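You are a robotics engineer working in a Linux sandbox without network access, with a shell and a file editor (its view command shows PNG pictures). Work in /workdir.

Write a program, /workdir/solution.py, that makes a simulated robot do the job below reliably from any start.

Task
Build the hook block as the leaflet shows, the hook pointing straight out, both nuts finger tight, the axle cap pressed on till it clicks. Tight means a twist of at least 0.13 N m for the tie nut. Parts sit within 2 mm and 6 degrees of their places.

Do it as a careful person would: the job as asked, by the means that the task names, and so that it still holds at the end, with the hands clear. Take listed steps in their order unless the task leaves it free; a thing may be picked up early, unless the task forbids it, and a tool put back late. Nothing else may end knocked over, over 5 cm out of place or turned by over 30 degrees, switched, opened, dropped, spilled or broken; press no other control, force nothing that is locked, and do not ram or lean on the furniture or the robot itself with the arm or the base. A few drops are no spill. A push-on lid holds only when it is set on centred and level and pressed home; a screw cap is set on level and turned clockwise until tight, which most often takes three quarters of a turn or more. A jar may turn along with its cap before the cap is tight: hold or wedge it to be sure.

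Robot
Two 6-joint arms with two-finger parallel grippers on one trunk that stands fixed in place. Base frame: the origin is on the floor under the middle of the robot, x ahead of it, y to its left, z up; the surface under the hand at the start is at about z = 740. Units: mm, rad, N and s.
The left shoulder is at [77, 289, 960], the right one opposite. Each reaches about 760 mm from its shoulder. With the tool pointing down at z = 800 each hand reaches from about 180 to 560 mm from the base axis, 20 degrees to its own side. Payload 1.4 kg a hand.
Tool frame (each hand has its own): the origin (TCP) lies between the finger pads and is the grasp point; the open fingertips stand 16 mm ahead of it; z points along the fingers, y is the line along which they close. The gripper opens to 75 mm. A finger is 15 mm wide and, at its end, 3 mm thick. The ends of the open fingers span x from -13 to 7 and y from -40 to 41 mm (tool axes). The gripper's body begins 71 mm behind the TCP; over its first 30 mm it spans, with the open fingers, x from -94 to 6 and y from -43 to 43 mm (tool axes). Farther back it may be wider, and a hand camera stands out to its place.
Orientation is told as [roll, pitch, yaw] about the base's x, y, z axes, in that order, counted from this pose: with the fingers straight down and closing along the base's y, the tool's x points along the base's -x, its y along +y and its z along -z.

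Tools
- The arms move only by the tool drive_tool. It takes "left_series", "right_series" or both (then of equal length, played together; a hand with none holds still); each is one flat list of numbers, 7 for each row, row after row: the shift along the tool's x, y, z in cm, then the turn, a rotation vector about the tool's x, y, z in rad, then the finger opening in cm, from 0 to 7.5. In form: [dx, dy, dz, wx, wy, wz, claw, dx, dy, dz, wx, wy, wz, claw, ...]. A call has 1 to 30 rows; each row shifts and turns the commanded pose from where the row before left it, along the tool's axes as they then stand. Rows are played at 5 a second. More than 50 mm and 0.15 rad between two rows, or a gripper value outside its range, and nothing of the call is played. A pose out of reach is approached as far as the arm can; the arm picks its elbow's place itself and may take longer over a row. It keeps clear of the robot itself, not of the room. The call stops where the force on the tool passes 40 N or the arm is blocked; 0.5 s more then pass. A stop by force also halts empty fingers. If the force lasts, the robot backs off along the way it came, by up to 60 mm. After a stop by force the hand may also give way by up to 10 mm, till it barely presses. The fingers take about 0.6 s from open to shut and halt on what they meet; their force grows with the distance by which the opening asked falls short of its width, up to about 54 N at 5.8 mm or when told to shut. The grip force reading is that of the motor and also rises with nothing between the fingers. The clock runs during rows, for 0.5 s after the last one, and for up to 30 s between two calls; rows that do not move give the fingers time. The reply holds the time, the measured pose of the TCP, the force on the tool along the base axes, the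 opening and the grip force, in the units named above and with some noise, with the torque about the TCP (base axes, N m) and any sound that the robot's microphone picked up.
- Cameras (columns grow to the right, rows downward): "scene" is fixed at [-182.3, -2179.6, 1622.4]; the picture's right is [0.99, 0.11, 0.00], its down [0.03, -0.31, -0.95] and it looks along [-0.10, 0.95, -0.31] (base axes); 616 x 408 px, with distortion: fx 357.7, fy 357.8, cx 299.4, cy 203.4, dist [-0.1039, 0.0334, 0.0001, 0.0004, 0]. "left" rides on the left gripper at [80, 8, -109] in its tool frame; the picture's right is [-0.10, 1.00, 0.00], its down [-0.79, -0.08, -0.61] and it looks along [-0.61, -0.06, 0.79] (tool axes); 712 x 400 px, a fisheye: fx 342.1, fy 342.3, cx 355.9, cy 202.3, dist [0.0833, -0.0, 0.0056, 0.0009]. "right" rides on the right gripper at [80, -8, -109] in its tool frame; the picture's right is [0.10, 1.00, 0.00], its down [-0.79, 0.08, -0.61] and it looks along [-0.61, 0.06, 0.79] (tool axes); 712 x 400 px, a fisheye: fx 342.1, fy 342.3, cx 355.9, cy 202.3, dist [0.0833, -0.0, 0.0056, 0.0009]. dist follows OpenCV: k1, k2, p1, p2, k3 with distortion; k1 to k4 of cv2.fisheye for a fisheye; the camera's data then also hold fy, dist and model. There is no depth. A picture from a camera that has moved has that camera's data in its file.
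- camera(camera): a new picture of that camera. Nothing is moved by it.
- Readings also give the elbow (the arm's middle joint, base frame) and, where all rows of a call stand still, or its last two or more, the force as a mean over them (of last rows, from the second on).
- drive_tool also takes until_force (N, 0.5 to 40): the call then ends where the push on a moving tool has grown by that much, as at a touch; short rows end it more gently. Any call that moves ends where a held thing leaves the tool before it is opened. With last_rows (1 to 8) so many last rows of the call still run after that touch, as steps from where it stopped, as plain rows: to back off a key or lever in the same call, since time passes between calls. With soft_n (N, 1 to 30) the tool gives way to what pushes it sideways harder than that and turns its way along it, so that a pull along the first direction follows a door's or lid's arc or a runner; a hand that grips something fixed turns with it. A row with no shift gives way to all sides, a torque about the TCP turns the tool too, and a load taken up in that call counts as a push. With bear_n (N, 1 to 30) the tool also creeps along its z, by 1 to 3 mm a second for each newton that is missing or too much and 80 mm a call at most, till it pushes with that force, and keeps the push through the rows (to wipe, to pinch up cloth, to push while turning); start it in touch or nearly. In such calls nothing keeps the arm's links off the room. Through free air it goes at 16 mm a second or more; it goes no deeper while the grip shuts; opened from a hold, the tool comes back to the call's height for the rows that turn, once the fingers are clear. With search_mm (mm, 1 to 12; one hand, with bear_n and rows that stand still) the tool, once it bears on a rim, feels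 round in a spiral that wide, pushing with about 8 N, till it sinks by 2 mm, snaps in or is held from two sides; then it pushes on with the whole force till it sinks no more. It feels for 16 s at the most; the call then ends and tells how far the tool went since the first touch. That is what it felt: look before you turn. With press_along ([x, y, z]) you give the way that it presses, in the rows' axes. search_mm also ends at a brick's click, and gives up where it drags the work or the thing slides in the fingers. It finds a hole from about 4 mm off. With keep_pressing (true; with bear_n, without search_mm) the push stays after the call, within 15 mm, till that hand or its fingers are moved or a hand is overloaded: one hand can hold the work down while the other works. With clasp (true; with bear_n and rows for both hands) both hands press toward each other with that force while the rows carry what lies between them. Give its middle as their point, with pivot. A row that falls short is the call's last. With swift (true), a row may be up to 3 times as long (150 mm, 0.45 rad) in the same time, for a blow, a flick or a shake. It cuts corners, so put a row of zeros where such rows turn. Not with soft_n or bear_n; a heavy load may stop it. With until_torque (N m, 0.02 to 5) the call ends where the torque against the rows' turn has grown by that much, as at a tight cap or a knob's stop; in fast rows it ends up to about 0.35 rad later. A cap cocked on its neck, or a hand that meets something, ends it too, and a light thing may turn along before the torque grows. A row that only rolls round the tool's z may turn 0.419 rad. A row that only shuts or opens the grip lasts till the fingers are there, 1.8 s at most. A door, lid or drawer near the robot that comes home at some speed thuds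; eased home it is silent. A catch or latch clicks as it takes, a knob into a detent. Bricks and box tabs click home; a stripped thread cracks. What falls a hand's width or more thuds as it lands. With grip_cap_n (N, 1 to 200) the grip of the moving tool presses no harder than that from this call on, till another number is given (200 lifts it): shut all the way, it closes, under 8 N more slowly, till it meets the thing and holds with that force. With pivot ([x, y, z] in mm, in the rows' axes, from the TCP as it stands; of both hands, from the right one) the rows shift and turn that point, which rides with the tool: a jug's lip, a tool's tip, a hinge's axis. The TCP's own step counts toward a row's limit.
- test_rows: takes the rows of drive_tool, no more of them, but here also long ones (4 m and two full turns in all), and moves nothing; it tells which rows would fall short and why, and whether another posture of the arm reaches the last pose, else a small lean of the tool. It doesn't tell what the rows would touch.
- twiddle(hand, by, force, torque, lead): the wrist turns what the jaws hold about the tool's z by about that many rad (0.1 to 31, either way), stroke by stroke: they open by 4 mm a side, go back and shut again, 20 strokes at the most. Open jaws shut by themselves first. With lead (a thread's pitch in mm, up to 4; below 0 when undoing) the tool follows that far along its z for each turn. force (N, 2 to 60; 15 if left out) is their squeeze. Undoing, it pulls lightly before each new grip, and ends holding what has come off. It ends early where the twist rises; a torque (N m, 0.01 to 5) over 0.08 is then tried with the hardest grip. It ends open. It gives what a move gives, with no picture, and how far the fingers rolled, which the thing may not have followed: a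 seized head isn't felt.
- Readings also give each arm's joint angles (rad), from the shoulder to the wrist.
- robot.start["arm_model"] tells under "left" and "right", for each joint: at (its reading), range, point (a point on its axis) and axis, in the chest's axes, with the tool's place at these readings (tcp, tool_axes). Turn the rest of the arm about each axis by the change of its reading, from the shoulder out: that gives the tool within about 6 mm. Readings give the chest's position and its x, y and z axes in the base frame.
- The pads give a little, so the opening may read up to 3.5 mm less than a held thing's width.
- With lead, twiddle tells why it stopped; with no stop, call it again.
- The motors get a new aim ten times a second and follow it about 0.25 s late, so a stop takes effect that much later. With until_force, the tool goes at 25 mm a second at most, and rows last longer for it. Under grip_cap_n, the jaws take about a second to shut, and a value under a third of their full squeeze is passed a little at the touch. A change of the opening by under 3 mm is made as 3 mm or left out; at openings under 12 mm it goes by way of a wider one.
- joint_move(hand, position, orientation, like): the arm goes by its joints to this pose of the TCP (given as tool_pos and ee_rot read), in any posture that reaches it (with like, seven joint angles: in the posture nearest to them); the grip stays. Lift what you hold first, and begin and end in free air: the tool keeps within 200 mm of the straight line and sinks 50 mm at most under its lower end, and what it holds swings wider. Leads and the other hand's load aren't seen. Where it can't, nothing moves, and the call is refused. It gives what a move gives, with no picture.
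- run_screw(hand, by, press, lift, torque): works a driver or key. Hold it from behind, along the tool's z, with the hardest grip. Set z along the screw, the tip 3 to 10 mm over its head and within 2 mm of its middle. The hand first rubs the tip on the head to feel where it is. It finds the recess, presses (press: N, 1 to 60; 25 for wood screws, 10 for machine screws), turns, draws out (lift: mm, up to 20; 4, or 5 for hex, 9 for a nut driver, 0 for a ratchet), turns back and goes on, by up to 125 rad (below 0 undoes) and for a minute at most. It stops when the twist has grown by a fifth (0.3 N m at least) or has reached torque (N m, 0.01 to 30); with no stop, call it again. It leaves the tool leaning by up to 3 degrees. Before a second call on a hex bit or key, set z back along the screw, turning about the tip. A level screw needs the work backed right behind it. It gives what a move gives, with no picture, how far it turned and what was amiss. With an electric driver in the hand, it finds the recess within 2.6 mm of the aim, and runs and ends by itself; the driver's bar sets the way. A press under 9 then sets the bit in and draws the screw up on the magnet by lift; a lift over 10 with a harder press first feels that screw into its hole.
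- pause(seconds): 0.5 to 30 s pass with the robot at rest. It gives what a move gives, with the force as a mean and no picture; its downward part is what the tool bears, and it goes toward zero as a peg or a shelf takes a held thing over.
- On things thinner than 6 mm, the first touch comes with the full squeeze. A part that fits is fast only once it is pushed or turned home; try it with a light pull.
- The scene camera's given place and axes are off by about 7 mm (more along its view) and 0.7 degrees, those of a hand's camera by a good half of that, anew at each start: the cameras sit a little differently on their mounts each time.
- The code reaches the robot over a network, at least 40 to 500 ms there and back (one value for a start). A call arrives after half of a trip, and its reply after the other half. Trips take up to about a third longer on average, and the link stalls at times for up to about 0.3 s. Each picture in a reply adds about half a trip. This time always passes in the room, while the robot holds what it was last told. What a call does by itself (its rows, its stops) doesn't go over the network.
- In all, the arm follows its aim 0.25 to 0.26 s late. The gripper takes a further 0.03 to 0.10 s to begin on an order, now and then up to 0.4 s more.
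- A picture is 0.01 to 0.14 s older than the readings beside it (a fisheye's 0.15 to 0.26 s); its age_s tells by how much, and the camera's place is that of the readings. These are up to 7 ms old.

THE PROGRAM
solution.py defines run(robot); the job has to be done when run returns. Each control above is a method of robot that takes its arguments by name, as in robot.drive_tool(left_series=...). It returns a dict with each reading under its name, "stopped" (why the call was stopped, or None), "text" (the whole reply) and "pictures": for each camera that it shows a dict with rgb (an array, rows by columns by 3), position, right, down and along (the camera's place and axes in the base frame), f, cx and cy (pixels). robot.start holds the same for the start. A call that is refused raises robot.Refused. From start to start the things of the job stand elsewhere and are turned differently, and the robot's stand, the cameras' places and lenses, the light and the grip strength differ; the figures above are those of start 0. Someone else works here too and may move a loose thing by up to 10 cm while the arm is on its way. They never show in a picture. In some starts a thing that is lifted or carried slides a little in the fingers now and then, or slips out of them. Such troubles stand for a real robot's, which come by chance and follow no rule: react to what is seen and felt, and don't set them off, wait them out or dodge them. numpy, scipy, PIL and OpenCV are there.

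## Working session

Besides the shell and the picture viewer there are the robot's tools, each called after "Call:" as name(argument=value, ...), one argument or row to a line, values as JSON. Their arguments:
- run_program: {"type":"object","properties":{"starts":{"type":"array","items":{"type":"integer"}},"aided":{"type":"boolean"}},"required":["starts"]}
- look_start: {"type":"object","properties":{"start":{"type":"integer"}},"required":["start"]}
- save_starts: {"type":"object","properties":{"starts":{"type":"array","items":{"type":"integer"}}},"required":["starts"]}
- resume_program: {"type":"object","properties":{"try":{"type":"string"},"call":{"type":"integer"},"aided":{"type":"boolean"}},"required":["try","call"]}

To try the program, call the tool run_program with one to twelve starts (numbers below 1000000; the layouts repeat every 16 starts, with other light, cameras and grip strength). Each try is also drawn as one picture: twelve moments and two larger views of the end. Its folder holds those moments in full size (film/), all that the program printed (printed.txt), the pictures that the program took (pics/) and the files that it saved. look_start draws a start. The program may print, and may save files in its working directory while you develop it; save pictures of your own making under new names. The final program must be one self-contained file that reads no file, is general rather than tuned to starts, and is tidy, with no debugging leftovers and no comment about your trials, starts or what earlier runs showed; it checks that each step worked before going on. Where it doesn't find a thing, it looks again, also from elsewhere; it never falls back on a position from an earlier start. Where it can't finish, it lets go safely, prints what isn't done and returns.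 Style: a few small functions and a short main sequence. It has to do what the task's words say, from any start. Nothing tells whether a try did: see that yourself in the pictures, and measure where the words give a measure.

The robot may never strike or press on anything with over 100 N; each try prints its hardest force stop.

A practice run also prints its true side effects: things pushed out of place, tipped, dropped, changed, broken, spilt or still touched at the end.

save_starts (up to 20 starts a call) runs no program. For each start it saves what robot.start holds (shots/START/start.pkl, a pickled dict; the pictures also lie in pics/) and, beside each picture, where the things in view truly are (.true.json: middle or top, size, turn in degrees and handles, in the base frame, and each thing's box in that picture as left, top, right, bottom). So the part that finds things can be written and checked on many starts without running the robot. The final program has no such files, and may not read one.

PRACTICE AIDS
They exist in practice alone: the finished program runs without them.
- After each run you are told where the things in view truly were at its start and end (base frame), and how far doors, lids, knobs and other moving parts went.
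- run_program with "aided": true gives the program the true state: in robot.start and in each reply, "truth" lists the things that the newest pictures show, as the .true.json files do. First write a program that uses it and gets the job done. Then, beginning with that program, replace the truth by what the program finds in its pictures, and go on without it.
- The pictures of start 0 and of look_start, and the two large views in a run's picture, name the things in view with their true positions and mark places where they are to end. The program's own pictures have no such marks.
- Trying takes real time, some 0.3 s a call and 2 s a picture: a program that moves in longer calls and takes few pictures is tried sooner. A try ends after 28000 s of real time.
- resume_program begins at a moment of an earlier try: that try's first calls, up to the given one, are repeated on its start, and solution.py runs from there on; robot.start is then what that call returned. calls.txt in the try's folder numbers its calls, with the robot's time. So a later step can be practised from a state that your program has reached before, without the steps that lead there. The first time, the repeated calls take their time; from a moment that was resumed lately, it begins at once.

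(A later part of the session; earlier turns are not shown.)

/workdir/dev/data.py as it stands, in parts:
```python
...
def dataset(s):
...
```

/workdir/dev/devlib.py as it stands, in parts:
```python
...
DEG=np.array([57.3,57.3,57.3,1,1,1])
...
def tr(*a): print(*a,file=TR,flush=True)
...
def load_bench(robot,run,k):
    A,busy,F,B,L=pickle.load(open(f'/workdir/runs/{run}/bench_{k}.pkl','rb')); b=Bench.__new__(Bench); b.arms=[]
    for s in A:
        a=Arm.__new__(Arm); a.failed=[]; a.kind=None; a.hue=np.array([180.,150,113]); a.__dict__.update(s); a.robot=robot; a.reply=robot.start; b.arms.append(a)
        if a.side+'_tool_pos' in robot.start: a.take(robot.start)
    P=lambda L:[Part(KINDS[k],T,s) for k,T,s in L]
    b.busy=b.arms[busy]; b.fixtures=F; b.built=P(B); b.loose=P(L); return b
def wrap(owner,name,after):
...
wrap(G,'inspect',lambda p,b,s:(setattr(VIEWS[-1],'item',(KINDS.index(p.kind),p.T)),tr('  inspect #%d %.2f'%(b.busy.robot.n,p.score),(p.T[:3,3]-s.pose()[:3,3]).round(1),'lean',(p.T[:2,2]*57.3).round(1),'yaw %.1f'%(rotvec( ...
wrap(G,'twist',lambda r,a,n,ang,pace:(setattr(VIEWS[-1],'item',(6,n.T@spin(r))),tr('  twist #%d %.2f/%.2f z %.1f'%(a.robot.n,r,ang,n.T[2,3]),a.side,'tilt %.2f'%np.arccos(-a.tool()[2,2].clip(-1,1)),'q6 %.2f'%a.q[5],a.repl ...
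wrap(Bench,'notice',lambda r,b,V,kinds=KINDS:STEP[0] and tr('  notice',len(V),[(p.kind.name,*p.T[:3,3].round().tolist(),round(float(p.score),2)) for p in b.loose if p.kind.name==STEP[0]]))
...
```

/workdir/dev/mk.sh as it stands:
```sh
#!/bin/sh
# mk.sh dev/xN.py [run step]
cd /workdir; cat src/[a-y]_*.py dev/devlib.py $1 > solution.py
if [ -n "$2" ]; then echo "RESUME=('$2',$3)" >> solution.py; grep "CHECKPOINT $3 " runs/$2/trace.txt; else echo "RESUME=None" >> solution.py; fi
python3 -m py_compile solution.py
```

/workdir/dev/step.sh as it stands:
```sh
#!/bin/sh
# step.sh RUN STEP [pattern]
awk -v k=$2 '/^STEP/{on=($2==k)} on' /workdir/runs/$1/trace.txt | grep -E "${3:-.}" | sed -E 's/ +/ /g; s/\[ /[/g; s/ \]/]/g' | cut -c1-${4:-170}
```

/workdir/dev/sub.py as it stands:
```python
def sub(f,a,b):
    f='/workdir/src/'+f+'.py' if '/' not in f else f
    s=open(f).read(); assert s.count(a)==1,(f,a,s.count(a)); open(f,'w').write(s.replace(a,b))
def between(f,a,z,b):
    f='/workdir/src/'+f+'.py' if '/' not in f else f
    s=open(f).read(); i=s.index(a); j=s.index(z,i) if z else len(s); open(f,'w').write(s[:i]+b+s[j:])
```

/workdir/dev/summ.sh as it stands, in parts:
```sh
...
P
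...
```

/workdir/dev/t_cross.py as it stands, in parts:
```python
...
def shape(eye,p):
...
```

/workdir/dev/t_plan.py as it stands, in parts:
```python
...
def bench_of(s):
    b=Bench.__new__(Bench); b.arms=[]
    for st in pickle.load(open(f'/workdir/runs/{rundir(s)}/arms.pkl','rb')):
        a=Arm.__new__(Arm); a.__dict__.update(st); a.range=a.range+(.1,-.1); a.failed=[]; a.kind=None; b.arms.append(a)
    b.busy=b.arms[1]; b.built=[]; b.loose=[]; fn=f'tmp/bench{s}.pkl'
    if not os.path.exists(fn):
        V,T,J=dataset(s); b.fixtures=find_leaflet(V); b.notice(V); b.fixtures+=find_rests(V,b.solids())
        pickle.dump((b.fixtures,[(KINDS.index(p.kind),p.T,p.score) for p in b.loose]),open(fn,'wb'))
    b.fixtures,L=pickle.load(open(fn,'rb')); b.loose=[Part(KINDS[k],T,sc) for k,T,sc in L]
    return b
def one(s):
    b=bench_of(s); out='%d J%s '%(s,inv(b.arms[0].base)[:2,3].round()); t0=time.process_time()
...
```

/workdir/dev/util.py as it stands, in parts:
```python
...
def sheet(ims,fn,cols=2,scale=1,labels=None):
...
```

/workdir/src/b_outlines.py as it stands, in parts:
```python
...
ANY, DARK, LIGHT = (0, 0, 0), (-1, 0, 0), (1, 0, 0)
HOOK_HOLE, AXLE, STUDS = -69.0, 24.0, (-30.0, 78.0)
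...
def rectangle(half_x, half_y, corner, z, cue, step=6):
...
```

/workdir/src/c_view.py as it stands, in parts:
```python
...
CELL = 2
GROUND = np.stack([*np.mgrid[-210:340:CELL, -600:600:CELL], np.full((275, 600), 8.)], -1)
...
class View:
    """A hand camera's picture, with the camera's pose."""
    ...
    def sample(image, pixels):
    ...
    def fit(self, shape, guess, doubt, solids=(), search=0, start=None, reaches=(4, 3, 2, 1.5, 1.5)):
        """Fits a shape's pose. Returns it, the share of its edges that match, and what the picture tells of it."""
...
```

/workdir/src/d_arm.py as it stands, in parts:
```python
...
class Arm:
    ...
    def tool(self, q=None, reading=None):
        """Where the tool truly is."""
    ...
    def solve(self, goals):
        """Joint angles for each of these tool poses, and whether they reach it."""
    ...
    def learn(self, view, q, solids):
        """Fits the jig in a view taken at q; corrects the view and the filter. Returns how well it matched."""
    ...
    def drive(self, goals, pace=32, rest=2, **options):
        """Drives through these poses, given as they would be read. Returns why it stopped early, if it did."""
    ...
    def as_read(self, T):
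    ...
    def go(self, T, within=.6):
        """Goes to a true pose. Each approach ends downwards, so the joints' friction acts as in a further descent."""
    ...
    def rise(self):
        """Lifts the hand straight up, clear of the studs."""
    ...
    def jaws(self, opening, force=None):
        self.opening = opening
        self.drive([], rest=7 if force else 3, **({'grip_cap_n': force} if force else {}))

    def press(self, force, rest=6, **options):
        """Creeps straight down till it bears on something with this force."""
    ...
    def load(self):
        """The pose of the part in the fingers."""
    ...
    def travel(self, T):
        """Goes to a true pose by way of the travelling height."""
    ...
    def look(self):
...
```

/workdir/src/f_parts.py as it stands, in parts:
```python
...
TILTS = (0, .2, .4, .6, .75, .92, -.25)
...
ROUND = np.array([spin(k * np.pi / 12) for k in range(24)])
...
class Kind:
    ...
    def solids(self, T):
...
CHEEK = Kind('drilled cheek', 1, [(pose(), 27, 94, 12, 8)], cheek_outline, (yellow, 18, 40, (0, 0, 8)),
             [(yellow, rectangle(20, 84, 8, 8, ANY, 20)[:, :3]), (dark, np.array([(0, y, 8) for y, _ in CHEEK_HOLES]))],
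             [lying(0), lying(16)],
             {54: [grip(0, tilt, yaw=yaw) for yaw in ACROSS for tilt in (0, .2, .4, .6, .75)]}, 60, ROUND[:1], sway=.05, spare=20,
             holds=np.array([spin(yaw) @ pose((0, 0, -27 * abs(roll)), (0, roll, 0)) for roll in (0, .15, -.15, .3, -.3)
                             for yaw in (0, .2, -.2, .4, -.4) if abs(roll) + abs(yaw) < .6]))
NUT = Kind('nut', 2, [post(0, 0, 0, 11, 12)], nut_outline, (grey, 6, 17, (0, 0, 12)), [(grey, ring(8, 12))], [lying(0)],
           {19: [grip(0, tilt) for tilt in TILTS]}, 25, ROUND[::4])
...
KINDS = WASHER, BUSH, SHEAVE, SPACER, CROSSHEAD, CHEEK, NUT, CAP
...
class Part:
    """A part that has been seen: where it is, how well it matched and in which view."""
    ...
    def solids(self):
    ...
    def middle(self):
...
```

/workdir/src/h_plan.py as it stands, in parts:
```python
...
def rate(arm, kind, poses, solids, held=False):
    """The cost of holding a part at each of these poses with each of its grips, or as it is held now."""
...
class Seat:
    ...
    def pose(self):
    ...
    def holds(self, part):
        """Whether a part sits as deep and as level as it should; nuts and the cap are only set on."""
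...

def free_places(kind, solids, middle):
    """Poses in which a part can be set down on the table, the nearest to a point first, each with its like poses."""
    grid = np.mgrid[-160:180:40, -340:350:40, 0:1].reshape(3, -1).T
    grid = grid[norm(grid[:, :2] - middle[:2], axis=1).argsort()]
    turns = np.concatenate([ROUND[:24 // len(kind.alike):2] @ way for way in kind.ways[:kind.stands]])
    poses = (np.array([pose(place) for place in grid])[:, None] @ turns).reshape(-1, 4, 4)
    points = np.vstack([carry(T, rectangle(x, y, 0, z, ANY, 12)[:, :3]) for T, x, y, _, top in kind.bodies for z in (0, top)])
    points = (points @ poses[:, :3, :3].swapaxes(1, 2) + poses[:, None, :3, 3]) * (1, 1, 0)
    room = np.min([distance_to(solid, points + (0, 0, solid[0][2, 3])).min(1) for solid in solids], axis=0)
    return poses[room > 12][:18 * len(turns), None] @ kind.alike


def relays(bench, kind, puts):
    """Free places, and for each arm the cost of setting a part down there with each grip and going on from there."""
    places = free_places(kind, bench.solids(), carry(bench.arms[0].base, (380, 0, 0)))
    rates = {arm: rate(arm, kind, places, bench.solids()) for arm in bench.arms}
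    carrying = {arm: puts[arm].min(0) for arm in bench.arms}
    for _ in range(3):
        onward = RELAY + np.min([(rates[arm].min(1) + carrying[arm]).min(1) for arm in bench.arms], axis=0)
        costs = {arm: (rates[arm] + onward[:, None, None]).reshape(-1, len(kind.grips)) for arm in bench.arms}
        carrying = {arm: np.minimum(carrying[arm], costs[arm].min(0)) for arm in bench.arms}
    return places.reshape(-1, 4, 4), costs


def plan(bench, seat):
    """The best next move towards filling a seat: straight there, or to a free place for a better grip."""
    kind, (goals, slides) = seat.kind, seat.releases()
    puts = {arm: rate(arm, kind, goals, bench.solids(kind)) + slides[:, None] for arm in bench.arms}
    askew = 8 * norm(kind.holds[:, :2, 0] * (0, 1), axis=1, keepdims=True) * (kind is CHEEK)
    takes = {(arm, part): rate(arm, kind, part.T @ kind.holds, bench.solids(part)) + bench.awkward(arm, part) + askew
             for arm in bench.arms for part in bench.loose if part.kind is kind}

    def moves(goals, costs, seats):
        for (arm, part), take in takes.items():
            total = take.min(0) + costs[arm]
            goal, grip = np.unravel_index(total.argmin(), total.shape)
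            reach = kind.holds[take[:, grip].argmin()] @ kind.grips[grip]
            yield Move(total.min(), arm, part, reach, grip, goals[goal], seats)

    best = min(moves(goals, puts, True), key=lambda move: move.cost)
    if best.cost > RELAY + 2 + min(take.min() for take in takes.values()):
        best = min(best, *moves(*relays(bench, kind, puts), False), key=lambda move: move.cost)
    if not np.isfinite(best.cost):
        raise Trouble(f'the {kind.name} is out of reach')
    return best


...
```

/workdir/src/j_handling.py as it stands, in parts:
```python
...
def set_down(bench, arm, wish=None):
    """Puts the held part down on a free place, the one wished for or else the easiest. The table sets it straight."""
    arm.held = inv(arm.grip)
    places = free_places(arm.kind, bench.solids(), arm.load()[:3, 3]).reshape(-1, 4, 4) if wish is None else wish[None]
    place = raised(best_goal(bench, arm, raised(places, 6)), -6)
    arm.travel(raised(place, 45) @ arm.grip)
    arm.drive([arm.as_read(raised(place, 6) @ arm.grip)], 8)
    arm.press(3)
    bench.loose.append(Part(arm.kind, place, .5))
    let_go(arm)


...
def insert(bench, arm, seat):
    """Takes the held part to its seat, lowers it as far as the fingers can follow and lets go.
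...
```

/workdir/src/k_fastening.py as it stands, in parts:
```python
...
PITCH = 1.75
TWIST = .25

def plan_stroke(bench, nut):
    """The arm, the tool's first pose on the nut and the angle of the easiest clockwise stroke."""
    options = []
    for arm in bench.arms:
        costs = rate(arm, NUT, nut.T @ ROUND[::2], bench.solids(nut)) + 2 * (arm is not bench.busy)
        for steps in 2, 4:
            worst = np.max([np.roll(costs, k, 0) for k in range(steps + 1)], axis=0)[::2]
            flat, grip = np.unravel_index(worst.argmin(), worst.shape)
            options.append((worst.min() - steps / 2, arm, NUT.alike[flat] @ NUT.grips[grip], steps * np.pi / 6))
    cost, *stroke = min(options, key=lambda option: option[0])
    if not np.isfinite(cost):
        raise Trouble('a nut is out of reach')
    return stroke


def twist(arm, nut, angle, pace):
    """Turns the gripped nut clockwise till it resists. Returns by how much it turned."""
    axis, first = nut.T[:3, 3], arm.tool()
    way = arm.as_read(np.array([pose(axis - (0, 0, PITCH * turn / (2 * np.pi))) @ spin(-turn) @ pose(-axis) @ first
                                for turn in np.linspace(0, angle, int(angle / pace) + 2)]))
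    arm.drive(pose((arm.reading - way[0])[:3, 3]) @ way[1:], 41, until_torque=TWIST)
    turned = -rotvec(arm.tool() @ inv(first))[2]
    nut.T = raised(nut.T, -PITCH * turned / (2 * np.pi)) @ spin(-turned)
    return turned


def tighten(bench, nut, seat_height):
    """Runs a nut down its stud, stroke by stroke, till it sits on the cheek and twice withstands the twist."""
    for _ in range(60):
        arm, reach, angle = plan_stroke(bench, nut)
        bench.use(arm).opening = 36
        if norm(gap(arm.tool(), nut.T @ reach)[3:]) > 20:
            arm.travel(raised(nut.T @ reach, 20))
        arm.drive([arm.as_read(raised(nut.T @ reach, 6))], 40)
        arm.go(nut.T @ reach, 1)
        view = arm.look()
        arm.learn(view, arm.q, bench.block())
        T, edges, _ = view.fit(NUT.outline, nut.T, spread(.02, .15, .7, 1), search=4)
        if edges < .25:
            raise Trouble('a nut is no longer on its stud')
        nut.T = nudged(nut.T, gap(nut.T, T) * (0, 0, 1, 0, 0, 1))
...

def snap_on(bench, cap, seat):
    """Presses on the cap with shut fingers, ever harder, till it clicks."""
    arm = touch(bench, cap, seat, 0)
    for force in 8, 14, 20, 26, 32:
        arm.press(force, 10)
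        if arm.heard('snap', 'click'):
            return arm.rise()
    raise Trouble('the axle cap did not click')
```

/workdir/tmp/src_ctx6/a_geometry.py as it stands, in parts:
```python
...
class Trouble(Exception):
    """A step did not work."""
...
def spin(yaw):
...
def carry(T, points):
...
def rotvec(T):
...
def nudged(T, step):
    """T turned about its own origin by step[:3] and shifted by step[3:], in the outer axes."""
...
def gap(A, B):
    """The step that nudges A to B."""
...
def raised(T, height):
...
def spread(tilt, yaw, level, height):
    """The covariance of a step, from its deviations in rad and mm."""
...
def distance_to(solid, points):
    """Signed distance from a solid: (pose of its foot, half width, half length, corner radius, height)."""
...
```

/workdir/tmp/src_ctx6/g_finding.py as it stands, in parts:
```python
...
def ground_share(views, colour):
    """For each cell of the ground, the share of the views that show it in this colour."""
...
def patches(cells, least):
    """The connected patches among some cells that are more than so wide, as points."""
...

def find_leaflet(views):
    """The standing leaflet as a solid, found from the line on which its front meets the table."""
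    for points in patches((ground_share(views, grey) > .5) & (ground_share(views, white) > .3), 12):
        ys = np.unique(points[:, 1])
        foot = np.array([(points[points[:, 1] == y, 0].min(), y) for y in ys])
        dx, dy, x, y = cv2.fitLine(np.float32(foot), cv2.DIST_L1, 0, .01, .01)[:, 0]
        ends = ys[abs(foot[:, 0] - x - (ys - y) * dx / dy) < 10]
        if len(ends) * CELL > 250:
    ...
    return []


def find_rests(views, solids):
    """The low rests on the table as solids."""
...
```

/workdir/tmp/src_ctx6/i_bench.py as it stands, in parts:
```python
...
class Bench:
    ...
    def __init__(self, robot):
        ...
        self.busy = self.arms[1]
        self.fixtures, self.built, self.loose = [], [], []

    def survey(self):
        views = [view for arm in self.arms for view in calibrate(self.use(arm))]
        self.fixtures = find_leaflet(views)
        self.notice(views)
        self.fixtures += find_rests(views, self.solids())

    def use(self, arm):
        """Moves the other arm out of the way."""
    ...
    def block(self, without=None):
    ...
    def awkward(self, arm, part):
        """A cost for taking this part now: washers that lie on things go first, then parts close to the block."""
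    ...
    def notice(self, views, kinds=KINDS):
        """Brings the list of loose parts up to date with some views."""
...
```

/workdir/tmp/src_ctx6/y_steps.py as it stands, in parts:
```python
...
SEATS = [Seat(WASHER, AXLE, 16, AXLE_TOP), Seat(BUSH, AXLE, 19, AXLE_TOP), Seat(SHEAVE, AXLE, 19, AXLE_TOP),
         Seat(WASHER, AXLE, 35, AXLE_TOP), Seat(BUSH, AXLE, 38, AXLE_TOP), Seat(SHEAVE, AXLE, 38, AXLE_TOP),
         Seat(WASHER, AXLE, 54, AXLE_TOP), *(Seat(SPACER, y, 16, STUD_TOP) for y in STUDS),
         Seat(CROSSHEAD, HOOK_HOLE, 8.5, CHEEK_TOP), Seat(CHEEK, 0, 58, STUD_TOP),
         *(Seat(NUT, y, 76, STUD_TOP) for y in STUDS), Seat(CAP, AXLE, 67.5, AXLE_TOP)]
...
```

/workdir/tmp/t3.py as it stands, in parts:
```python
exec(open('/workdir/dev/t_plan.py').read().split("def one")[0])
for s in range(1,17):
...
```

```bash
cd /workdir && cp -r src tmp/src_ctx7a
python3 - <<'E'
import sys; sys.path.insert(0,'dev')
from sub import *
between('src/f_parts.py','''             holds=np.array([spin(yaw) @ pose((0, 0, -27''','NUT = Kind','''             holds=np.array([pose((0, 0, -18 * abs(roll)), (0, roll, 0)) for roll in (0, .15, -.15, .3, -.3)]))
''')
sub('src/h_plan.py','''    askew = 8 * norm(kind.holds[:, :2, 0] * (0, 1), axis=1, keepdims=True) * (kind is CHEEK)
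    takes = {(arm, part): rate(arm, kind, part.T @ kind.holds, bench.solids(part)) + bench.awkward(arm, part) + askew
''','''    askew = abs(kind.holds[:, 2:3, 2]) < .999
    takes = {(arm, part): rate(arm, kind, part.T @ kind.holds, bench.solids(part)) + bench.awkward(arm, part) + askew
''')
sub('src/h_plan.py','''        for (arm, part), take in takes.items():
            total''','''        for (arm, part), take in takes.items():
            take = np.where(askew & seats, np.inf, take)
            total''')
between('src/h_plan.py','def free_places','def relays','''def free_places(bench, kind, middle):
    """Poses in which a part can be set down on the table, the nearest to a point first, each with its like poses."""
    grid = np.mgrid[-160:180:40, -340:350:40, 0:1].reshape(3, -1).T
    grid = grid[norm(grid[:, :2] - middle[:2], axis=1).argsort()]
    turns = np.concatenate([ROUND[:24 // len(kind.alike):2] @ way for way in kind.ways[:kind.stands]])
    poses = (np.array([pose(place) for place in grid])[:, None] @ turns).reshape(-1, 4, 4)
    points = np.vstack([carry(T, rectangle(x, y, 0, z, ANY, 12)[:, :3]) for T, x, y, _, top in kind.bodies for z in (0, top)])
    points = (points @ poses[:, :3, :3].swapaxes(1, 2) + poses[:, None, :3, 3]) * (1, 1, 0)
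    room = np.min([distance_to(solid, points + (0, 0, solid[0][2, 3])).min(1) for solid in bench.solids()], axis=0)
    inland = View.sample(bench.inland, (points - GROUND[0, 0])[..., 1::-1] / CELL).min(1)
    return poses[(room > 12) & (inland > 20)][:18 * len(turns), None] @ kind.alike


''')
sub('src/h_plan.py','free_places(kind, bench.solids(), carry(','free_places(bench, kind, carry(')
sub('src/j_handling.py','free_places(arm.kind, bench.solids(), arm','free_places(bench, arm.kind, arm')
sub('src/g_finding.py','def find_leaflet','''def find_table(views):
    """For each cell of the ground, how far it is from the table's edge."""
    top = np.zeros(GROUND.shape[:2], np.uint8)
    cells = (max(patches(ground_share(views, bare) > .6, 12), key=len) - GROUND[0, 0])[:, 1::-1] / CELL
    cv2.fillConvexPoly(top[1:, 1:], cv2.convexHull(np.int32(cells) - 1), 1)
    return CELL * cv2.distanceTransform(top, cv2.DIST_L2, 5)


def find_leaflet''')
sub('src/i_bench.py','''        self.fixtures, self.built, self.loose = [], [], []
''','''        self.fixtures, self.built, self.loose, self.inland = [], [], [], None
''')
sub('src/i_bench.py','''        self.fixtures = find_leaflet(views)
        self.notice(views)
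        self.fixtures += find_rests(views, self.solids())
''','''        self.fixtures, self.inland = find_leaflet(views), find_table(views)
        self.notice(views)
        self.fixtures += find_rests(views, self.solids())
        self.fixtures += [(raised(part.T, -part.T[2, 3]), 16, 75, 2, 13) for part in self.loose
                          if part.kind is CHEEK and part.T[2, 3] > 8]
''')
sub('dev/t_plan.py','''    b.fixtures,L=pickle.load(open(fn,'rb')); b.loose=[Part(KINDS[k],T,sc) for k,T,sc in L]
''','''    b.fixtures,L=pickle.load(open(fn,'rb')); b.loose=[Part(KINDS[k],T,sc) for k,T,sc in L]
    b.inland=np.float32(GROUND[...,0]+210); b.fixtures += [(raised(part.T, -part.T[2, 3]), 16, 75, 2, 13) for part in b.loose if part.kind is CHEEK]
''')
sub('dev/devlib.py','b.busy=b.arms[busy]; b.fixtures=F;','b.inland=np.float32(GROUND[...,0]+210); b.busy=b.arms[busy]; b.fixtures=F;')
E
cat >> tmp/t3.py <<'E'
    if not m.seats:
        print('   goal',m.goal[:3,3].round(),'%.0f'%np.degrees(rotvec(m.goal)[2]),'q',a.solve(p.T@m.reach)[0].round(2)); b.loose.remove(p); b.loose.append(Part(CHEEK,m.goal,1)); m=plan(b,SEATS[10]); print('   then',m.arm.side,m.cost,m.seats)
E
python3 tmp/t3.py; cat > tmp/t4.py <<'E'
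exec(open('/workdir/dev/hdr.py').read()); exec(open('dev/data.py').read())
ims=[]
for s in (1,3,4,8,10,11):
    V,T,J=dataset(s); I=find_table(V); B=ground_share(V,bare); print(s,J,'first inland x',GROUND[(I[:,300]>20).argmax(),300,0])
    ims.append(np.uint8(np.dstack([B*255,B*255*(I>20),B*255*(I>0)])))
sheet(ims,'tmp/a.png',2)
E
python3 tmp/t4.py
```

```text
1 right base [ 479. -304.  756.] dist 419 off-tangent -17 cost 4.0 hold [0. 0. 0.] tilt 0.00 True
2 right base [ 520. -446.  756.] dist 483 off-tangent 34 cost 12.9 hold [0. 0. 0.] tilt 0.40 False
   goal [-80. 220.   0.] 60 q [-0.26  0.97  1.22  0.71  1.89  0.99]
   then right 4.688669856168132 True
3 right base [ 640. -394.  756.] dist 587 off-tangent -5 cost 17.2 hold [ 0.  -0.3  0. ] tilt 0.00 False
   goal [-160. -340.    0.] 0 q [-0.24  1.14  0.96  0.72  1.59  1.57]
   then right 5.956977631862003 True
4 right base [ 577. -379.  756.] dist 523 off-tangent 11 cost 5.3 hold [0. 0. 0.] tilt 0.00 True
5 right base [ 504. -359.  756.] dist 448 off-tangent -10 cost 4.5 hold [0. 0. 0.] tilt 0.20 True
6 right base [ 466. -373.  756.] dist 412 off-tangent -4 cost 4.0 hold [0. 0. 0.] tilt 0.00 True
7 right base [ 540. -374.  756.] dist 486 off-tangent -2 cost 4.8 hold [0. 0. 0.] tilt 0.20 True
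8 right base [ 575. -394.  756.] dist 524 off-tangent -3 cost 6.5 hold [0. 0. 0.] tilt 0.00 True
9 right base [ 551. -417.  756.] dist 505 off-tangent 16 cost 4.2 hold [0. 0. 0.] tilt 0.00 True
10 right base [ 424. -386.  756.] dist 374 off-tangent 20 cost 4.1 hold [0. 0. 0.] tilt 0.00 True
11 right base [ 560. -388.  756.] dist 507 off-tangent 30 cost 5.5 hold [0. 0. 0.] tilt 0.00 True
12 right base [ 567. -382.  756.] dist 513 off-tangent 5 cost 5.2 hold [0. 0. 0.] tilt 0.00 True
13 right base [ 583. -361.  756.] dist 527 off-tangent 25 cost 16.0 hold [ 0.   -0.15  0.  ] tilt 0.00 False
   goal [-120. -300.    0.] 180 q [ 0.01  1.13  0.95  1.04  1.53 -1.87]
   then right 5.974047770455104 True
14 right base [ 589. -311.  756.] dist 529 off-tangent -4 cost 14.3 hold [ 0.   -0.15  0.  ] tilt 0.00 False
   goal [-120. -220.    0.] 180 q [-0.1   1.08  1.04  0.88  1.57  1.56]
   then right 4.998715892993228 True
15 right base [ 420. -524.  756.] dist 424 off-tangent 29 cost 4.4 hold [0. 0. 0.] tilt 0.00 True
16 right base [ 531. -431.  756.] dist 489 off-tangent 41 cost 7.7 hold [0. 0. 0.] tilt 0.00 True
1 [365. -29. 740.] first inland x -184.0
3 [515. -79. 740.] first inland x -188.0
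4 [465. -79. 740.] first inland x -188.0
8 [465. -79. 740.] first inland x -188.0
10 [365. -79. 740.] first inland x -188.0
11 [ 415. -129.  740.] first inland x -188.0
```

View /workdir/tmp/a.png

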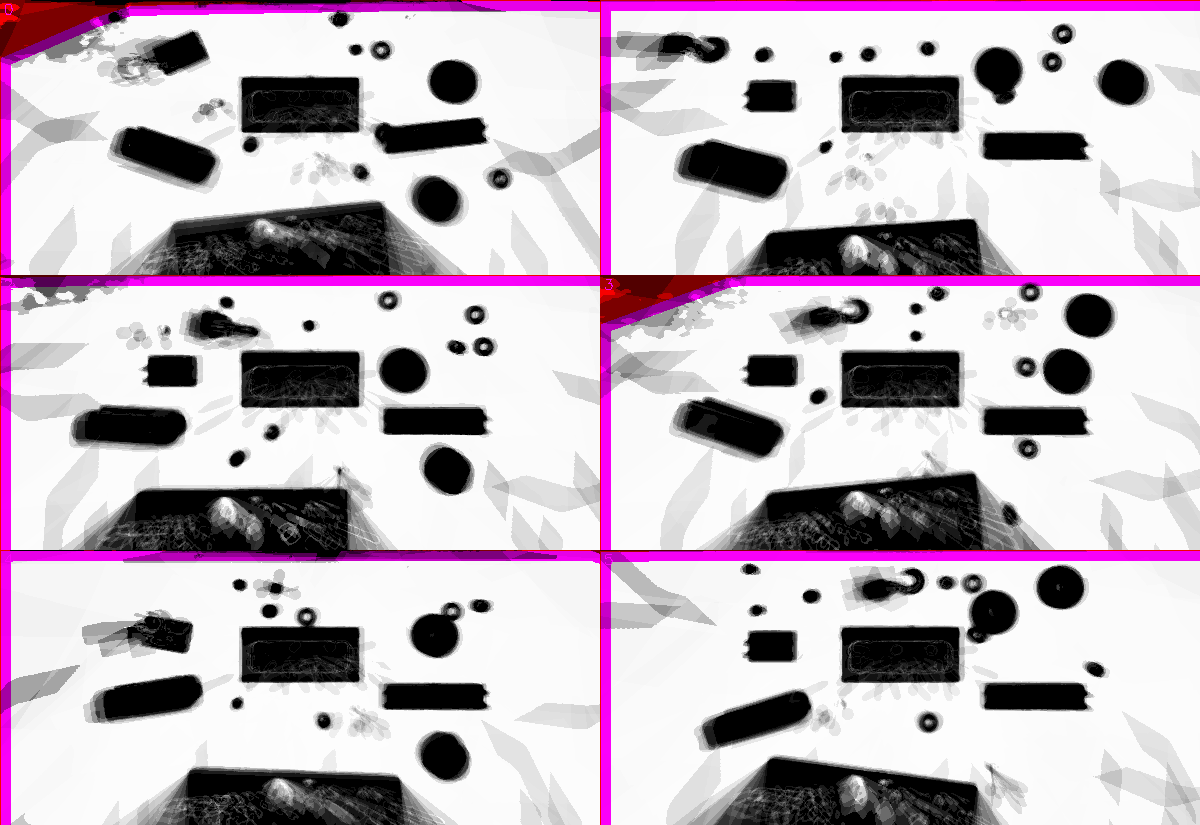

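```bash
cd /workdir && cat > tmp/t5.py <<'E'
exec(open('/workdir/dev/t_plan.py').read().split("def one")[0])
for s in range(1,17):
    b=bench_of(s); b.loose=[]; o='%d %s '%(s,inv(b.arms[0].base)[:2,3].round())
    for y in STUDS:
        b.built=[Part(x.kind,x.pose()) for x in SEATS[:11]]; nut=Part(NUT,pose((0,y,68))@spin(.3)); b.built.append(nut)
        for arm in b.arms:
            costs=rate(arm,NUT,nut.T@ROUND[::2],b.solids(nut)); o+=' | '+arm.side[0]
            for steps in (2,4,6):
                w=np.max([np.roll(costs,k,0) for k in range(steps+1)],axis=0)[::2]; f,g=np.unravel_index(w.argmin(),w.shape)
                o+=' %.1f(%.1f)'%(w.min(),TILTS[g])
    print(o)
E
python3 tmp/t5.py
```

```text
1 [381. -44.]  | r 1.9(0.0) 2.0(0.0) 2.0(0.0) | l 2.5(0.4) 2.8(0.4) inf(0.0) | r 2.2(0.2) 2.2(0.2) 2.2(0.2) | l 2.0(0.0) 2.0(0.0) 2.6(0.0)
2 [ 407. -124.]  | r 2.0(0.0) 2.0(0.0) 2.2(0.0) | l 4.5(0.8) inf(0.0) inf(0.0) | r 2.1(0.0) 2.1(0.2) 2.2(0.2) | l 2.7(0.4) 2.9(0.4) inf(0.0)
3 [519. -72.]  | r 2.6(0.4) 2.8(0.4) inf(0.0) | l inf(0.0) inf(0.0) inf(0.0) | r 3.1(0.6) inf(0.0) inf(0.0) | l 3.5(0.6) 5.4(0.9) inf(0.0)
4 [465. -58.]  | r 2.3(0.2) 2.3(0.2) 3.0(0.0) | l 4.9(0.9) 6.4(0.9) inf(0.0) | r 2.6(0.4) 4.0(0.4) inf(0.0) | l 2.9(0.4) 3.2(0.4) inf(0.0)
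5 [416. -47.]  | r 2.2(0.0) 2.3(0.2) 2.4(0.2) | l 3.1(0.6) 3.3(0.6) inf(0.0) | r 2.5(0.4) 4.4(0.2) 4.7(0.2) | l 2.1(0.2) 2.2(0.2) 2.9(0.0)
6 [364. -72.]  | r 2.0(0.0) 2.0(0.0) 2.0(0.0) | l 2.8(0.4) 4.0(0.6) inf(0.0) | r 2.1(0.0) 2.1(0.2) 2.1(0.2) | l 2.1(0.2) 2.1(0.2) inf(0.0)
7 [415. -51.]  | r 2.3(0.2) 2.3(0.2) 2.6(0.2) | l 2.8(0.4) 3.1(0.4) inf(0.0) | r 2.6(0.4) inf(0.0) inf(0.0) | l 2.1(0.2) 2.1(0.2) 2.4(0.0)
8 [459. -70.]  | r 2.4(0.2) 2.4(0.2) 4.3(0.0) | l 4.7(0.9) 5.7(0.9) inf(0.0) | r 2.7(0.4) 4.9(0.6) inf(0.0) | l 2.7(0.4) 2.9(0.4) inf(0.0)
9 [ 414. -147.]  | r 2.0(0.0) 2.0(0.0) 2.5(0.0) | l 4.6(0.9) inf(0.0) inf(0.0) | r 2.0(0.0) 2.1(0.0) 2.1(0.0) | l 2.8(0.4) 2.9(0.4) inf(0.0)
10 [357. -88.]  | r 2.0(0.0) 2.0(0.0) 2.0(0.0) | l 2.7(0.4) 3.5(0.4) inf(0.0) | r 2.1(0.2) 2.1(0.2) 2.2(0.2) | l 2.1(0.2) 2.1(0.2) inf(0.0)
11 [ 427. -119.]  | r 2.0(0.0) 2.0(0.0) 2.7(0.0) | l 4.2(0.8) inf(0.0) inf(0.0) | r 2.1(0.0) 2.1(0.2) 2.2(0.0) | l 2.6(0.4) 2.8(0.4) inf(0.0)
12 [389. -79.]  | r 2.0(0.0) 2.0(0.0) 2.4(0.0) | l 3.2(0.6) 4.5(0.8) inf(0.0) | r 2.2(0.2) 2.3(0.2) 2.5(0.2) | l 2.2(0.2) 2.2(0.2) inf(0.0)
13 [450. -58.]  | r 2.6(0.4) 3.1(0.4) inf(0.0) | l 3.6(0.6) 3.7(0.6) inf(0.0) | r 3.2(0.6) inf(0.0) inf(0.0) | l 2.3(0.2) 2.3(0.2) 3.1(0.2)
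14 [463. -81.]  | r 2.3(0.2) 2.3(0.2) 3.2(0.2) | l 4.9(0.9) 6.3(0.9) inf(0.0) | r 2.6(0.4) 4.2(0.4) inf(0.0) | l 2.8(0.4) 3.1(0.4) inf(0.0)
15 [ 379. -180.]  | r 1.9(0.0) 1.9(0.0) 2.4(-0.2) | l 4.1(0.8) inf(0.0) inf(0.0) | r 1.8(0.0) 1.8(0.0) 1.8(0.0) | l 2.6(0.4) 3.2(0.4) inf(0.0)
16 [ 415. -119.]  | r 2.0(0.0) 2.0(0.0) 2.4(0.0) | l 4.4(0.8) inf(0.0) inf(0.0) | r 2.0(0.0) 2.1(0.2) 2.2(0.0) | l 2.7(0.4) 2.8(0.4) inf(0.0)
```

```bash
cd /workdir && python3 - <<'E'
import sys; sys.path.insert(0,'dev')
from sub import *
between('src/k_fastening.py','def plan_stroke','def snap_on','''def plan_stroke(bench, nut):
    """The arm, the tool's first pose on the nut and the angle of the best clockwise stroke."""
    options = []
    for arm in bench.arms:
        costs = rate(arm, NUT, nut.T @ ROUND[::2], bench.solids(nut)) + (arm is not bench.busy)
        for flats in 1, 2, 3:
            worst = np.max([np.roll(costs, k, 0) for k in range(2 * flats + 1)], axis=0)[::2]
            flat, grip = np.unravel_index(worst.argmin(), worst.shape)
            reach = raised(NUT.alike[flat] @ NUT.grips[grip], 2.5)
            options.append((worst.min() - 3 * np.log(flats), arm, reach, flats * np.pi / 3))
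    cost, *stroke = min(options, key=lambda option: option[0])
    if not np.isfinite(cost):
        raise Trouble('a nut is out of reach')
    return stroke


def straddle(bench, arm, nut, reach, lead):
    """Opens the fingers, sets them round a nut and corrects its pose. Returns how far they fell short at first."""
    arm.opening, goal = 36, arm.as_read(nut.T @ reach)
    if norm(gap(arm.reading, goal)[3:]) > 20:
        arm.travel(raised(nut.T @ reach, 20))
        arm.go(nut.T @ reach, 1)
    else:
        arm.drive([arm.reading, nudged(goal, lead)], 85, swift=True)
    short, view = gap(arm.reading, goal), arm.look()
    arm.learn(view, arm.q, bench.block())
    T, edges, _ = view.fit(NUT.outline, nut.T, spread(.02, .15, .7, 1), search=4)
    if edges < .25:
        raise Trouble('a nut is no longer on its stud')
    nut.T = nudged(nut.T, gap(nut.T, T) * (0, 0, 1, 0, 0, 1))
    if norm(gap(arm.tool(), nut.T @ reach) * (15, 15, 15, 1, 1, .6)) > 1.8:
        arm.go(nut.T @ reach, 1.2)
    return short


def twist(arm, nut, angle, pace):
    """Grips the nut and turns it clockwise till it resists. Returns by how much it turned."""
    axis, first, arm.opening = nut.T[:3, 3], arm.tool(), 0
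    way = arm.as_read(np.array([pose(axis - (0, 0, PITCH * turn / (2 * np.pi))) @ spin(-turn) @ pose(-axis) @ first
                                for turn in np.linspace(0, angle, int(angle / pace) + 2)]))
    arm.drive(pose((arm.reading - way[0])[:3, 3]) @ way, 120, 1, swift=pace > .15, until_torque=TWIST, grip_cap_n=32)
    turned = -rotvec(arm.tool() @ inv(first) @ spin(angle / 2))[2] + angle / 2
    nut.T = raised(nut.T, -PITCH * turned / (2 * np.pi)) @ spin(-turned)
    return turned


def tighten(bench, nut, seat_height):
    """Runs a nut down its stud, stroke by stroke, till it sits on the cheek and twice withstands the twist."""
    lead = np.zeros(6)
    for _ in range(70):
        arm, reach, angle = plan_stroke(bench, nut)
        lead = (.9 * lead + .6 * straddle(bench, bench.use(arm), nut, reach, lead)).clip(-3, 3)
        left = nut.T[2, 3] - seat_height
        if left > 8.5:
            arm.jaws(0, 32)
            arm.press(3)
        if (twist(arm, nut, angle, .25 if left > 2.2 else .11) < angle - .2 and left < 2.2
                and twist(arm, nut, .5, .06) < .2 and arm.reply['stopped']):
            arm.jaws(36)
            return arm.rise()
    raise Trouble('a nut did not get tight')


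''')
sub('src/d_arm.py','''self.drive([], rest=7 if force else 3, **''','''self.drive([], rest=3 if force else 2, **''')
sub('dev/devlib.py',"wrap(G,'twist',","""wrap(G,'straddle',lambda r,b,a,n,reach,lead:tr('  straddle #%d'%a.robot.n,'short',(r*DEG).round(1),'miss',(gap(a.tool(),n.T@reach)*DEG).round(1),a.__dict__.pop('last',''),a.reply['time']))
wrap(G,'twist',""")
E
sh dev/mk.sh dev/x7.py 034_start19 10
```

```text
CHECKPOINT 10 call 380
```

```bash
cd /workdir && python3 - <<'E'
import sys; sys.path.insert(0,'dev')
from sub import *
sub('src/k_fastening.py','''        arm.drive([arm.reading, nudged(goal, lead)], 85, swift=True)
''','''        halfway = nut.T @ spin((arm.solve(nut.T @ reach)[0] - arm.q)[5] / 2) @ reach
        arm.drive([arm.reading, arm.as_read(halfway), nudged(goal, lead)], 85, swift=True)
''')
E
sh dev/mk.sh dev/x7.py 034_start19 10
```

```text
CHECKPOINT 10 call 380
```

Call:
resume_program(
  try="034_start19",
  call=380,
  aided=true,
)

```text
start 19: the program ran to its end; ended at 1677 s after 344 calls; force stops 0; side effects: none; picture: runs/035_start19/film.png
truly, at the start (base frame, mm): sheave washer middle [375.0, 250.0, 741.0], turned 113.0 degrees; sheave bush middle [413.0, -143.0, 748.0], turned 0.0 degrees; rope sheave middle [444.0, 117.0, 748.0], turned 72.0 degrees; sheave washer middle [432.0, 229.0, 741.0], turned 125.0 degrees; sheave bush middle [402.0, -24.0, 748.0], turned -58.0 degrees; rope sheave middle [470.0, 366.0, 748.0], turned -122.0 degrees; sheave washer middle [499.0, 129.0, 750.0], turned -2.0 degrees; spacer tube middle [624.0, -149.0, 761.0], turned -52.0 degrees; spacer tube middle [690.0, -96.0, 761.0], turned -98.0 degrees; crosshead with hook middle [398.0, -485.0, 759.0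], turned 82.0 degrees; drilled cheek middle [634.0, -401.0, 760.0], turned -105.0 degrees; tie nut middle [597.0, -228.0, 746.0], turned -108.0 degrees; tie nut middle [418.0, -207.0, 746.0], turned 70.0 degrees; axle cap middle [415.0, -354.0, 746.0], turned -51.0 degrees; studded cheek middle [515.0, -79.0, 786.0], turned -90.0 degrees; hook rest middle [500.0, -340.0, 748.0], turned -90.0 degrees
truly, at the end (base frame, mm): sheave washer middle [515.0, -54.0, 795.0], turned 150.0 degrees; sheave bush middle [515.0, -55.0, 767.0], turned 48.0 degrees; rope sheave middle [514.0, -55.0, 767.0], turned 66.0 degrees; sheave washer middle [514.0, -55.0, 776.0], turned 104.0 degrees; sheave bush middle [515.0, -55.0, 786.0], turned -86.0 degrees; rope sheave middle [515.0, -55.0, 786.0], turned -117.0 degrees; sheave washer middle [515.0, -54.0, 757.0], turned -18.0 degrees; spacer tube middle [515.0, -108.0, 777.0], turned 9.0 degrees; crosshead with hook middle [514.0, -188.0, 777.0], turned -90.0 degrees; drilled cheek middle [515.0, -79.0, 802.0], turned -90.0 degrees; tie nut middle [515.0, -1.0, 812.0], turned -103.0 degrees; tie nut middle [515.0, -109.0, 812.0], turned 16.0 degrees; axle cap middle [515.0, -55.0, 813.0], turned 68.0 degrees; hook rest middle [500.0, -340.0, 748.0], turned -90.0 degrees
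DONE
```

```bash
cd /workdir; sh dev/summ.sh 035; sh dev/step.sh 035_start19 10 "plan|took|watch|TROUBLE|press|EVENT|insp|locate" 175; sh dev/step.sh 035_start19 11 "straddle|twist" 150 | head -40; ls -l --time-style=full-iso runs/035_start19/bench* | awk '{print $7,$9}'
```

```text
== runs/035_start19
 | 10che: R17-relay R6@ i.42(-1) | 11nut: R6@ i.59(-1)............** | 12nut: R7@ i.70(-0)....................................** | 13cap: R6@ i.78(-0) <#722 snap None> cpu 28.102827117 ['186128', '173280']
 plan right 16.6 at [118. -321. 16.] tilts 0.30 0.00 goal [-160. -340. 0.] RELAY
 locate #382 [118.8 -321.8 15.2] 
 locate #384 [118.7 -322. 14.9] 
 press3 #390 tip [120.1 -321.1 9.] load [130.2 -312.9 -15.9] F [-5.8, 1.8, 6.2] w 74.8 
 took #392 0.22 off [0. -0. -0. 0.4 0. -0.5] w 52.5 
 press3 #396 tip [-159.3 -337.5 2.6] load [-159.3 -338.9 2.6] F [-1.9, -0.2, 0.7] w 52.5 
 plan right 5.7 at [-160. -340. 0.] tilts 0.00 0.00 goal [0. 0. 58.] seats
 locate #400 [-160.6 -338.8 1.] 
 locate #402 [-160.4 -338.9 1.1] 
 press3 #405 tip [-160. -338. -0.8] load [-160. -339.4 -0.8] F [-0.1, 0.1, 5.7] w 73.6 
 took #407 0.74 off [-0.4 -0.5 0.1 -0.9 -0.1 -0.3] w 53.7 
 watch #410 jig 0.78 [-0.8 0.4 -0.9] at [-2.8 -3. 105.2] lean [-0.2 0.7] moved [-1 0 0 0 0 0] true-est [-0.2 0.9 -0.2] tilt 1/1
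 watch #415 jig 0.79 [-0. 0. -0.3] at [-0.9 -0.6 85.1] lean [-0.3 -0.] moved [-1 0 0 0 0 0] true-est [-0.1 0.6 -0.1] tilt 1/0
 watch #420 jig 0.77 [0.2 -0.1 0.2] at [-0.2 -0.7 85.3] lean [0.1 -0.] moved [-1 0 0 0 0 0] true-est [0.1 -0.3 -0.3] tilt 2/0
 watch #423 jig 0.76 [0.2 -0.1 0.2] at [0.2 0.2 78.3] lean [0. -0.1] moved [-1 0 0 0 0 0] true-est [-0.2 -0.2 -0.3] tilt 1/0
 inspect #428 0.42 [-0. -0. -0.7] lean [0.3 -0.2] yaw 0.1 true-est [0. 0. 0.] tilt 0/0
 straddle #464 short [0. -0.3 0.2 -0.2 -0.3 0.7] miss [0. -0.2 1.8 -0.8 -0.1 1.] jig 0.77 [0.3 -0.2 0.1] 1049.5
 twist #467 3.13/3.14 z 75.5 right tilt 0.21 q6 1.44 [2.4, 0.9, 4.1] 18.5 true-est [0. 0. 0.5] tilt 0/0
 straddle #469 short [-0.4 0.3 0.5 -0.7 -0.2 1.] miss [-0.3 0.3 0.6 -1. 0. 1.3] jig 0.79 [0.2 -0.3 -0.] 1063.5
 twist #472 3.13/3.14 z 74.8 right tilt 0.20 q6 1.41 [0.3, 0.5, 3.6] 18.5 true-est [0. 0. 0.2] tilt 0/0
 straddle #474 short [0.1 0. -0.2 0.2 1.1 1.] miss [0.1 0.1 -0.5 0.2 0.8 0.8] jig 0.79 [-0. 0.3 0.1] 1076.8
 twist #477 3.14/3.14 z 73.8 right tilt 0.20 q6 1.40 [-5.3, -2.0, 1.1] 18.5 true-est [0. 0. 0.2] tilt 0/0
 straddle #481 short [0.4 -0.5 0.4 2. 0.1 1.1] miss [-0. -0. -0.1 0.3 0. 0.1] jig 0.79 [0.1 -0.4 -0.2] 1095.0
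 twist #482 3.13/3.14 z 73.3 right tilt 0.21 q6 1.38 [4.4, 1.5, 1.7] 18.2 true-est [0. 0. -0.3] tilt 0/0
 straddle #484 short [-0.3 -0.2 0. 0.1 -0.5 -1.] miss [-0.2 -0.3 0.8 0.3 -0.5 -0.6] jig 0.78 [-0.1 0.1 -0.4] 1104.5
 twist #485 3.13/3.14 z 72.5 right tilt 0.21 q6 1.37 [8.3, 3.7, 0.9] 18.2 true-est [0. 0. -0.5] tilt 0/0
 straddle #489 short [-0.2 0.6 0. -2.4 -0.7 -1.3] miss [0.3 -0.2 0. 0.8 -0.3 -0.8] jig 0.77 [0. -0.2 0.] 1118.7
 twist #490 3.13/3.14 z 71.3 right tilt 0.20 q6 1.34 [2.9, 0.8, 0.5] 18.2 true-est [0. 0. -0.3] tilt 0/0
 straddle #492 short [0.1 0.2 0.2 -0.2 -0.4 -1.3] miss [0.1 0.2 -0.1 -0.3 -0.2 -1.3] jig 0.78 [0.1 -0.4 -0.1] 1127.9
 twist #493 3.13/3.14 z 70.2 right tilt 0.20 q6 1.34 [11.5, 4.9, 1.1] 18.4 true-est [0. 0. -0.2] tilt 0/0
 straddle #496 short [-0. -0.5 0.1 2.6 0.8 1.2] miss [0. -0. -0.3 -0.2 -0.6 -0.3] jig 0.76 [0.1 0.2 0.] 1140.5
 twist #497 3.14/3.14 z 69.4 right tilt 0.20 q6 1.32 [-4.2, -1.9, 0.1] 18.5 true-est [0. 0. 0.6] tilt 0/0
 straddle #501 short [0.1 0.3 0.1 -1.3 1.3 -2.] miss [0.2 -0.1 -0.1 0.3 0.3 0.7] jig 0.76 [-0.1 0.1 -0.] 1154.1
 twist #502 3.13/3.14 z 68.5 right tilt 0.20 q6 1.32 [-3.6, -2.2, 1.0] 18.4 true-est [0. 0. 0.5] tilt 0/0
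 straddle #506 short [-0.3 -0.2 0.3 -0.1 -2.4 1.4] miss [-0.2 0.1 -0.1 0.2 -0.6 -1.5] jig 0.71 [0.2 -0.5 0.1] 1167.7
 twist #507 3.13/3.14 z 67.5 right tilt 0.21 q6 1.28 [3.8, 2.2, 2.9] 18.4 true-est [0. 0. 0.5] tilt 0/0
 straddle #509 short [0.4 -0.3 0.1 1. 1.5 1.1] miss [0.3 -0.3 0.1 1. 0.8 0.7] jig 0.72 [0. 0.5 0.1] 1177.4
 twist #511 3.13/3.14 z 66.5 right tilt 0.20 q6 1.27 [4.7, 2.7, 1.2] 18.4 true-est [0. 0. 0.5] tilt 0/0
 straddle #514 short [-0.4 0.5 -0.1 -2.6 -1. -1.1] miss [0.1 -0. -0.2 0.7 -0.4 -0.6] jig 0.74 [-0.3 0. -0.1] 1194.2
 twist #516 3.14/3.14 z 65.6 right tilt 0.20 q6 1.26 [6.4, 2.0, 0.3] 18.5 true-est [0. 0. 0.4] tilt 0/0
 straddle #518 short [0. -0.1 0.1 -0.2 0.6 -1.8] miss [-0. -0. -0.4 -0.6 0.4 -1.8] jig 0.77 [0.3 0.2 0.] 1207.8
 twist #519 0.38/3.14 z 65.5 right tilt 0.20 q6 -1.44 [6.0, 2.3, 0.2] 18.4 STOP true-est [0. 0. 0.5] tilt 0/0
 twist #520 0.03/0.50 z 65.5 right tilt 0.20 q6 -1.42 [-2.3, -0.9, -1.0] 18.4 STOP true-est [0. 0. 0.5] tilt 0/0
00:34:37.284428853 runs/035_start19/bench_10.pkl
00:36:19.487219319 runs/035_start19/bench_11.pkl
00:47:20.622634924 runs/035_start19/bench_12.pkl
01:08:04.796372393 runs/035_start19/bench_13.pkl
01:10:09.722846037 runs/035_start19/bench_14.pkl
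```

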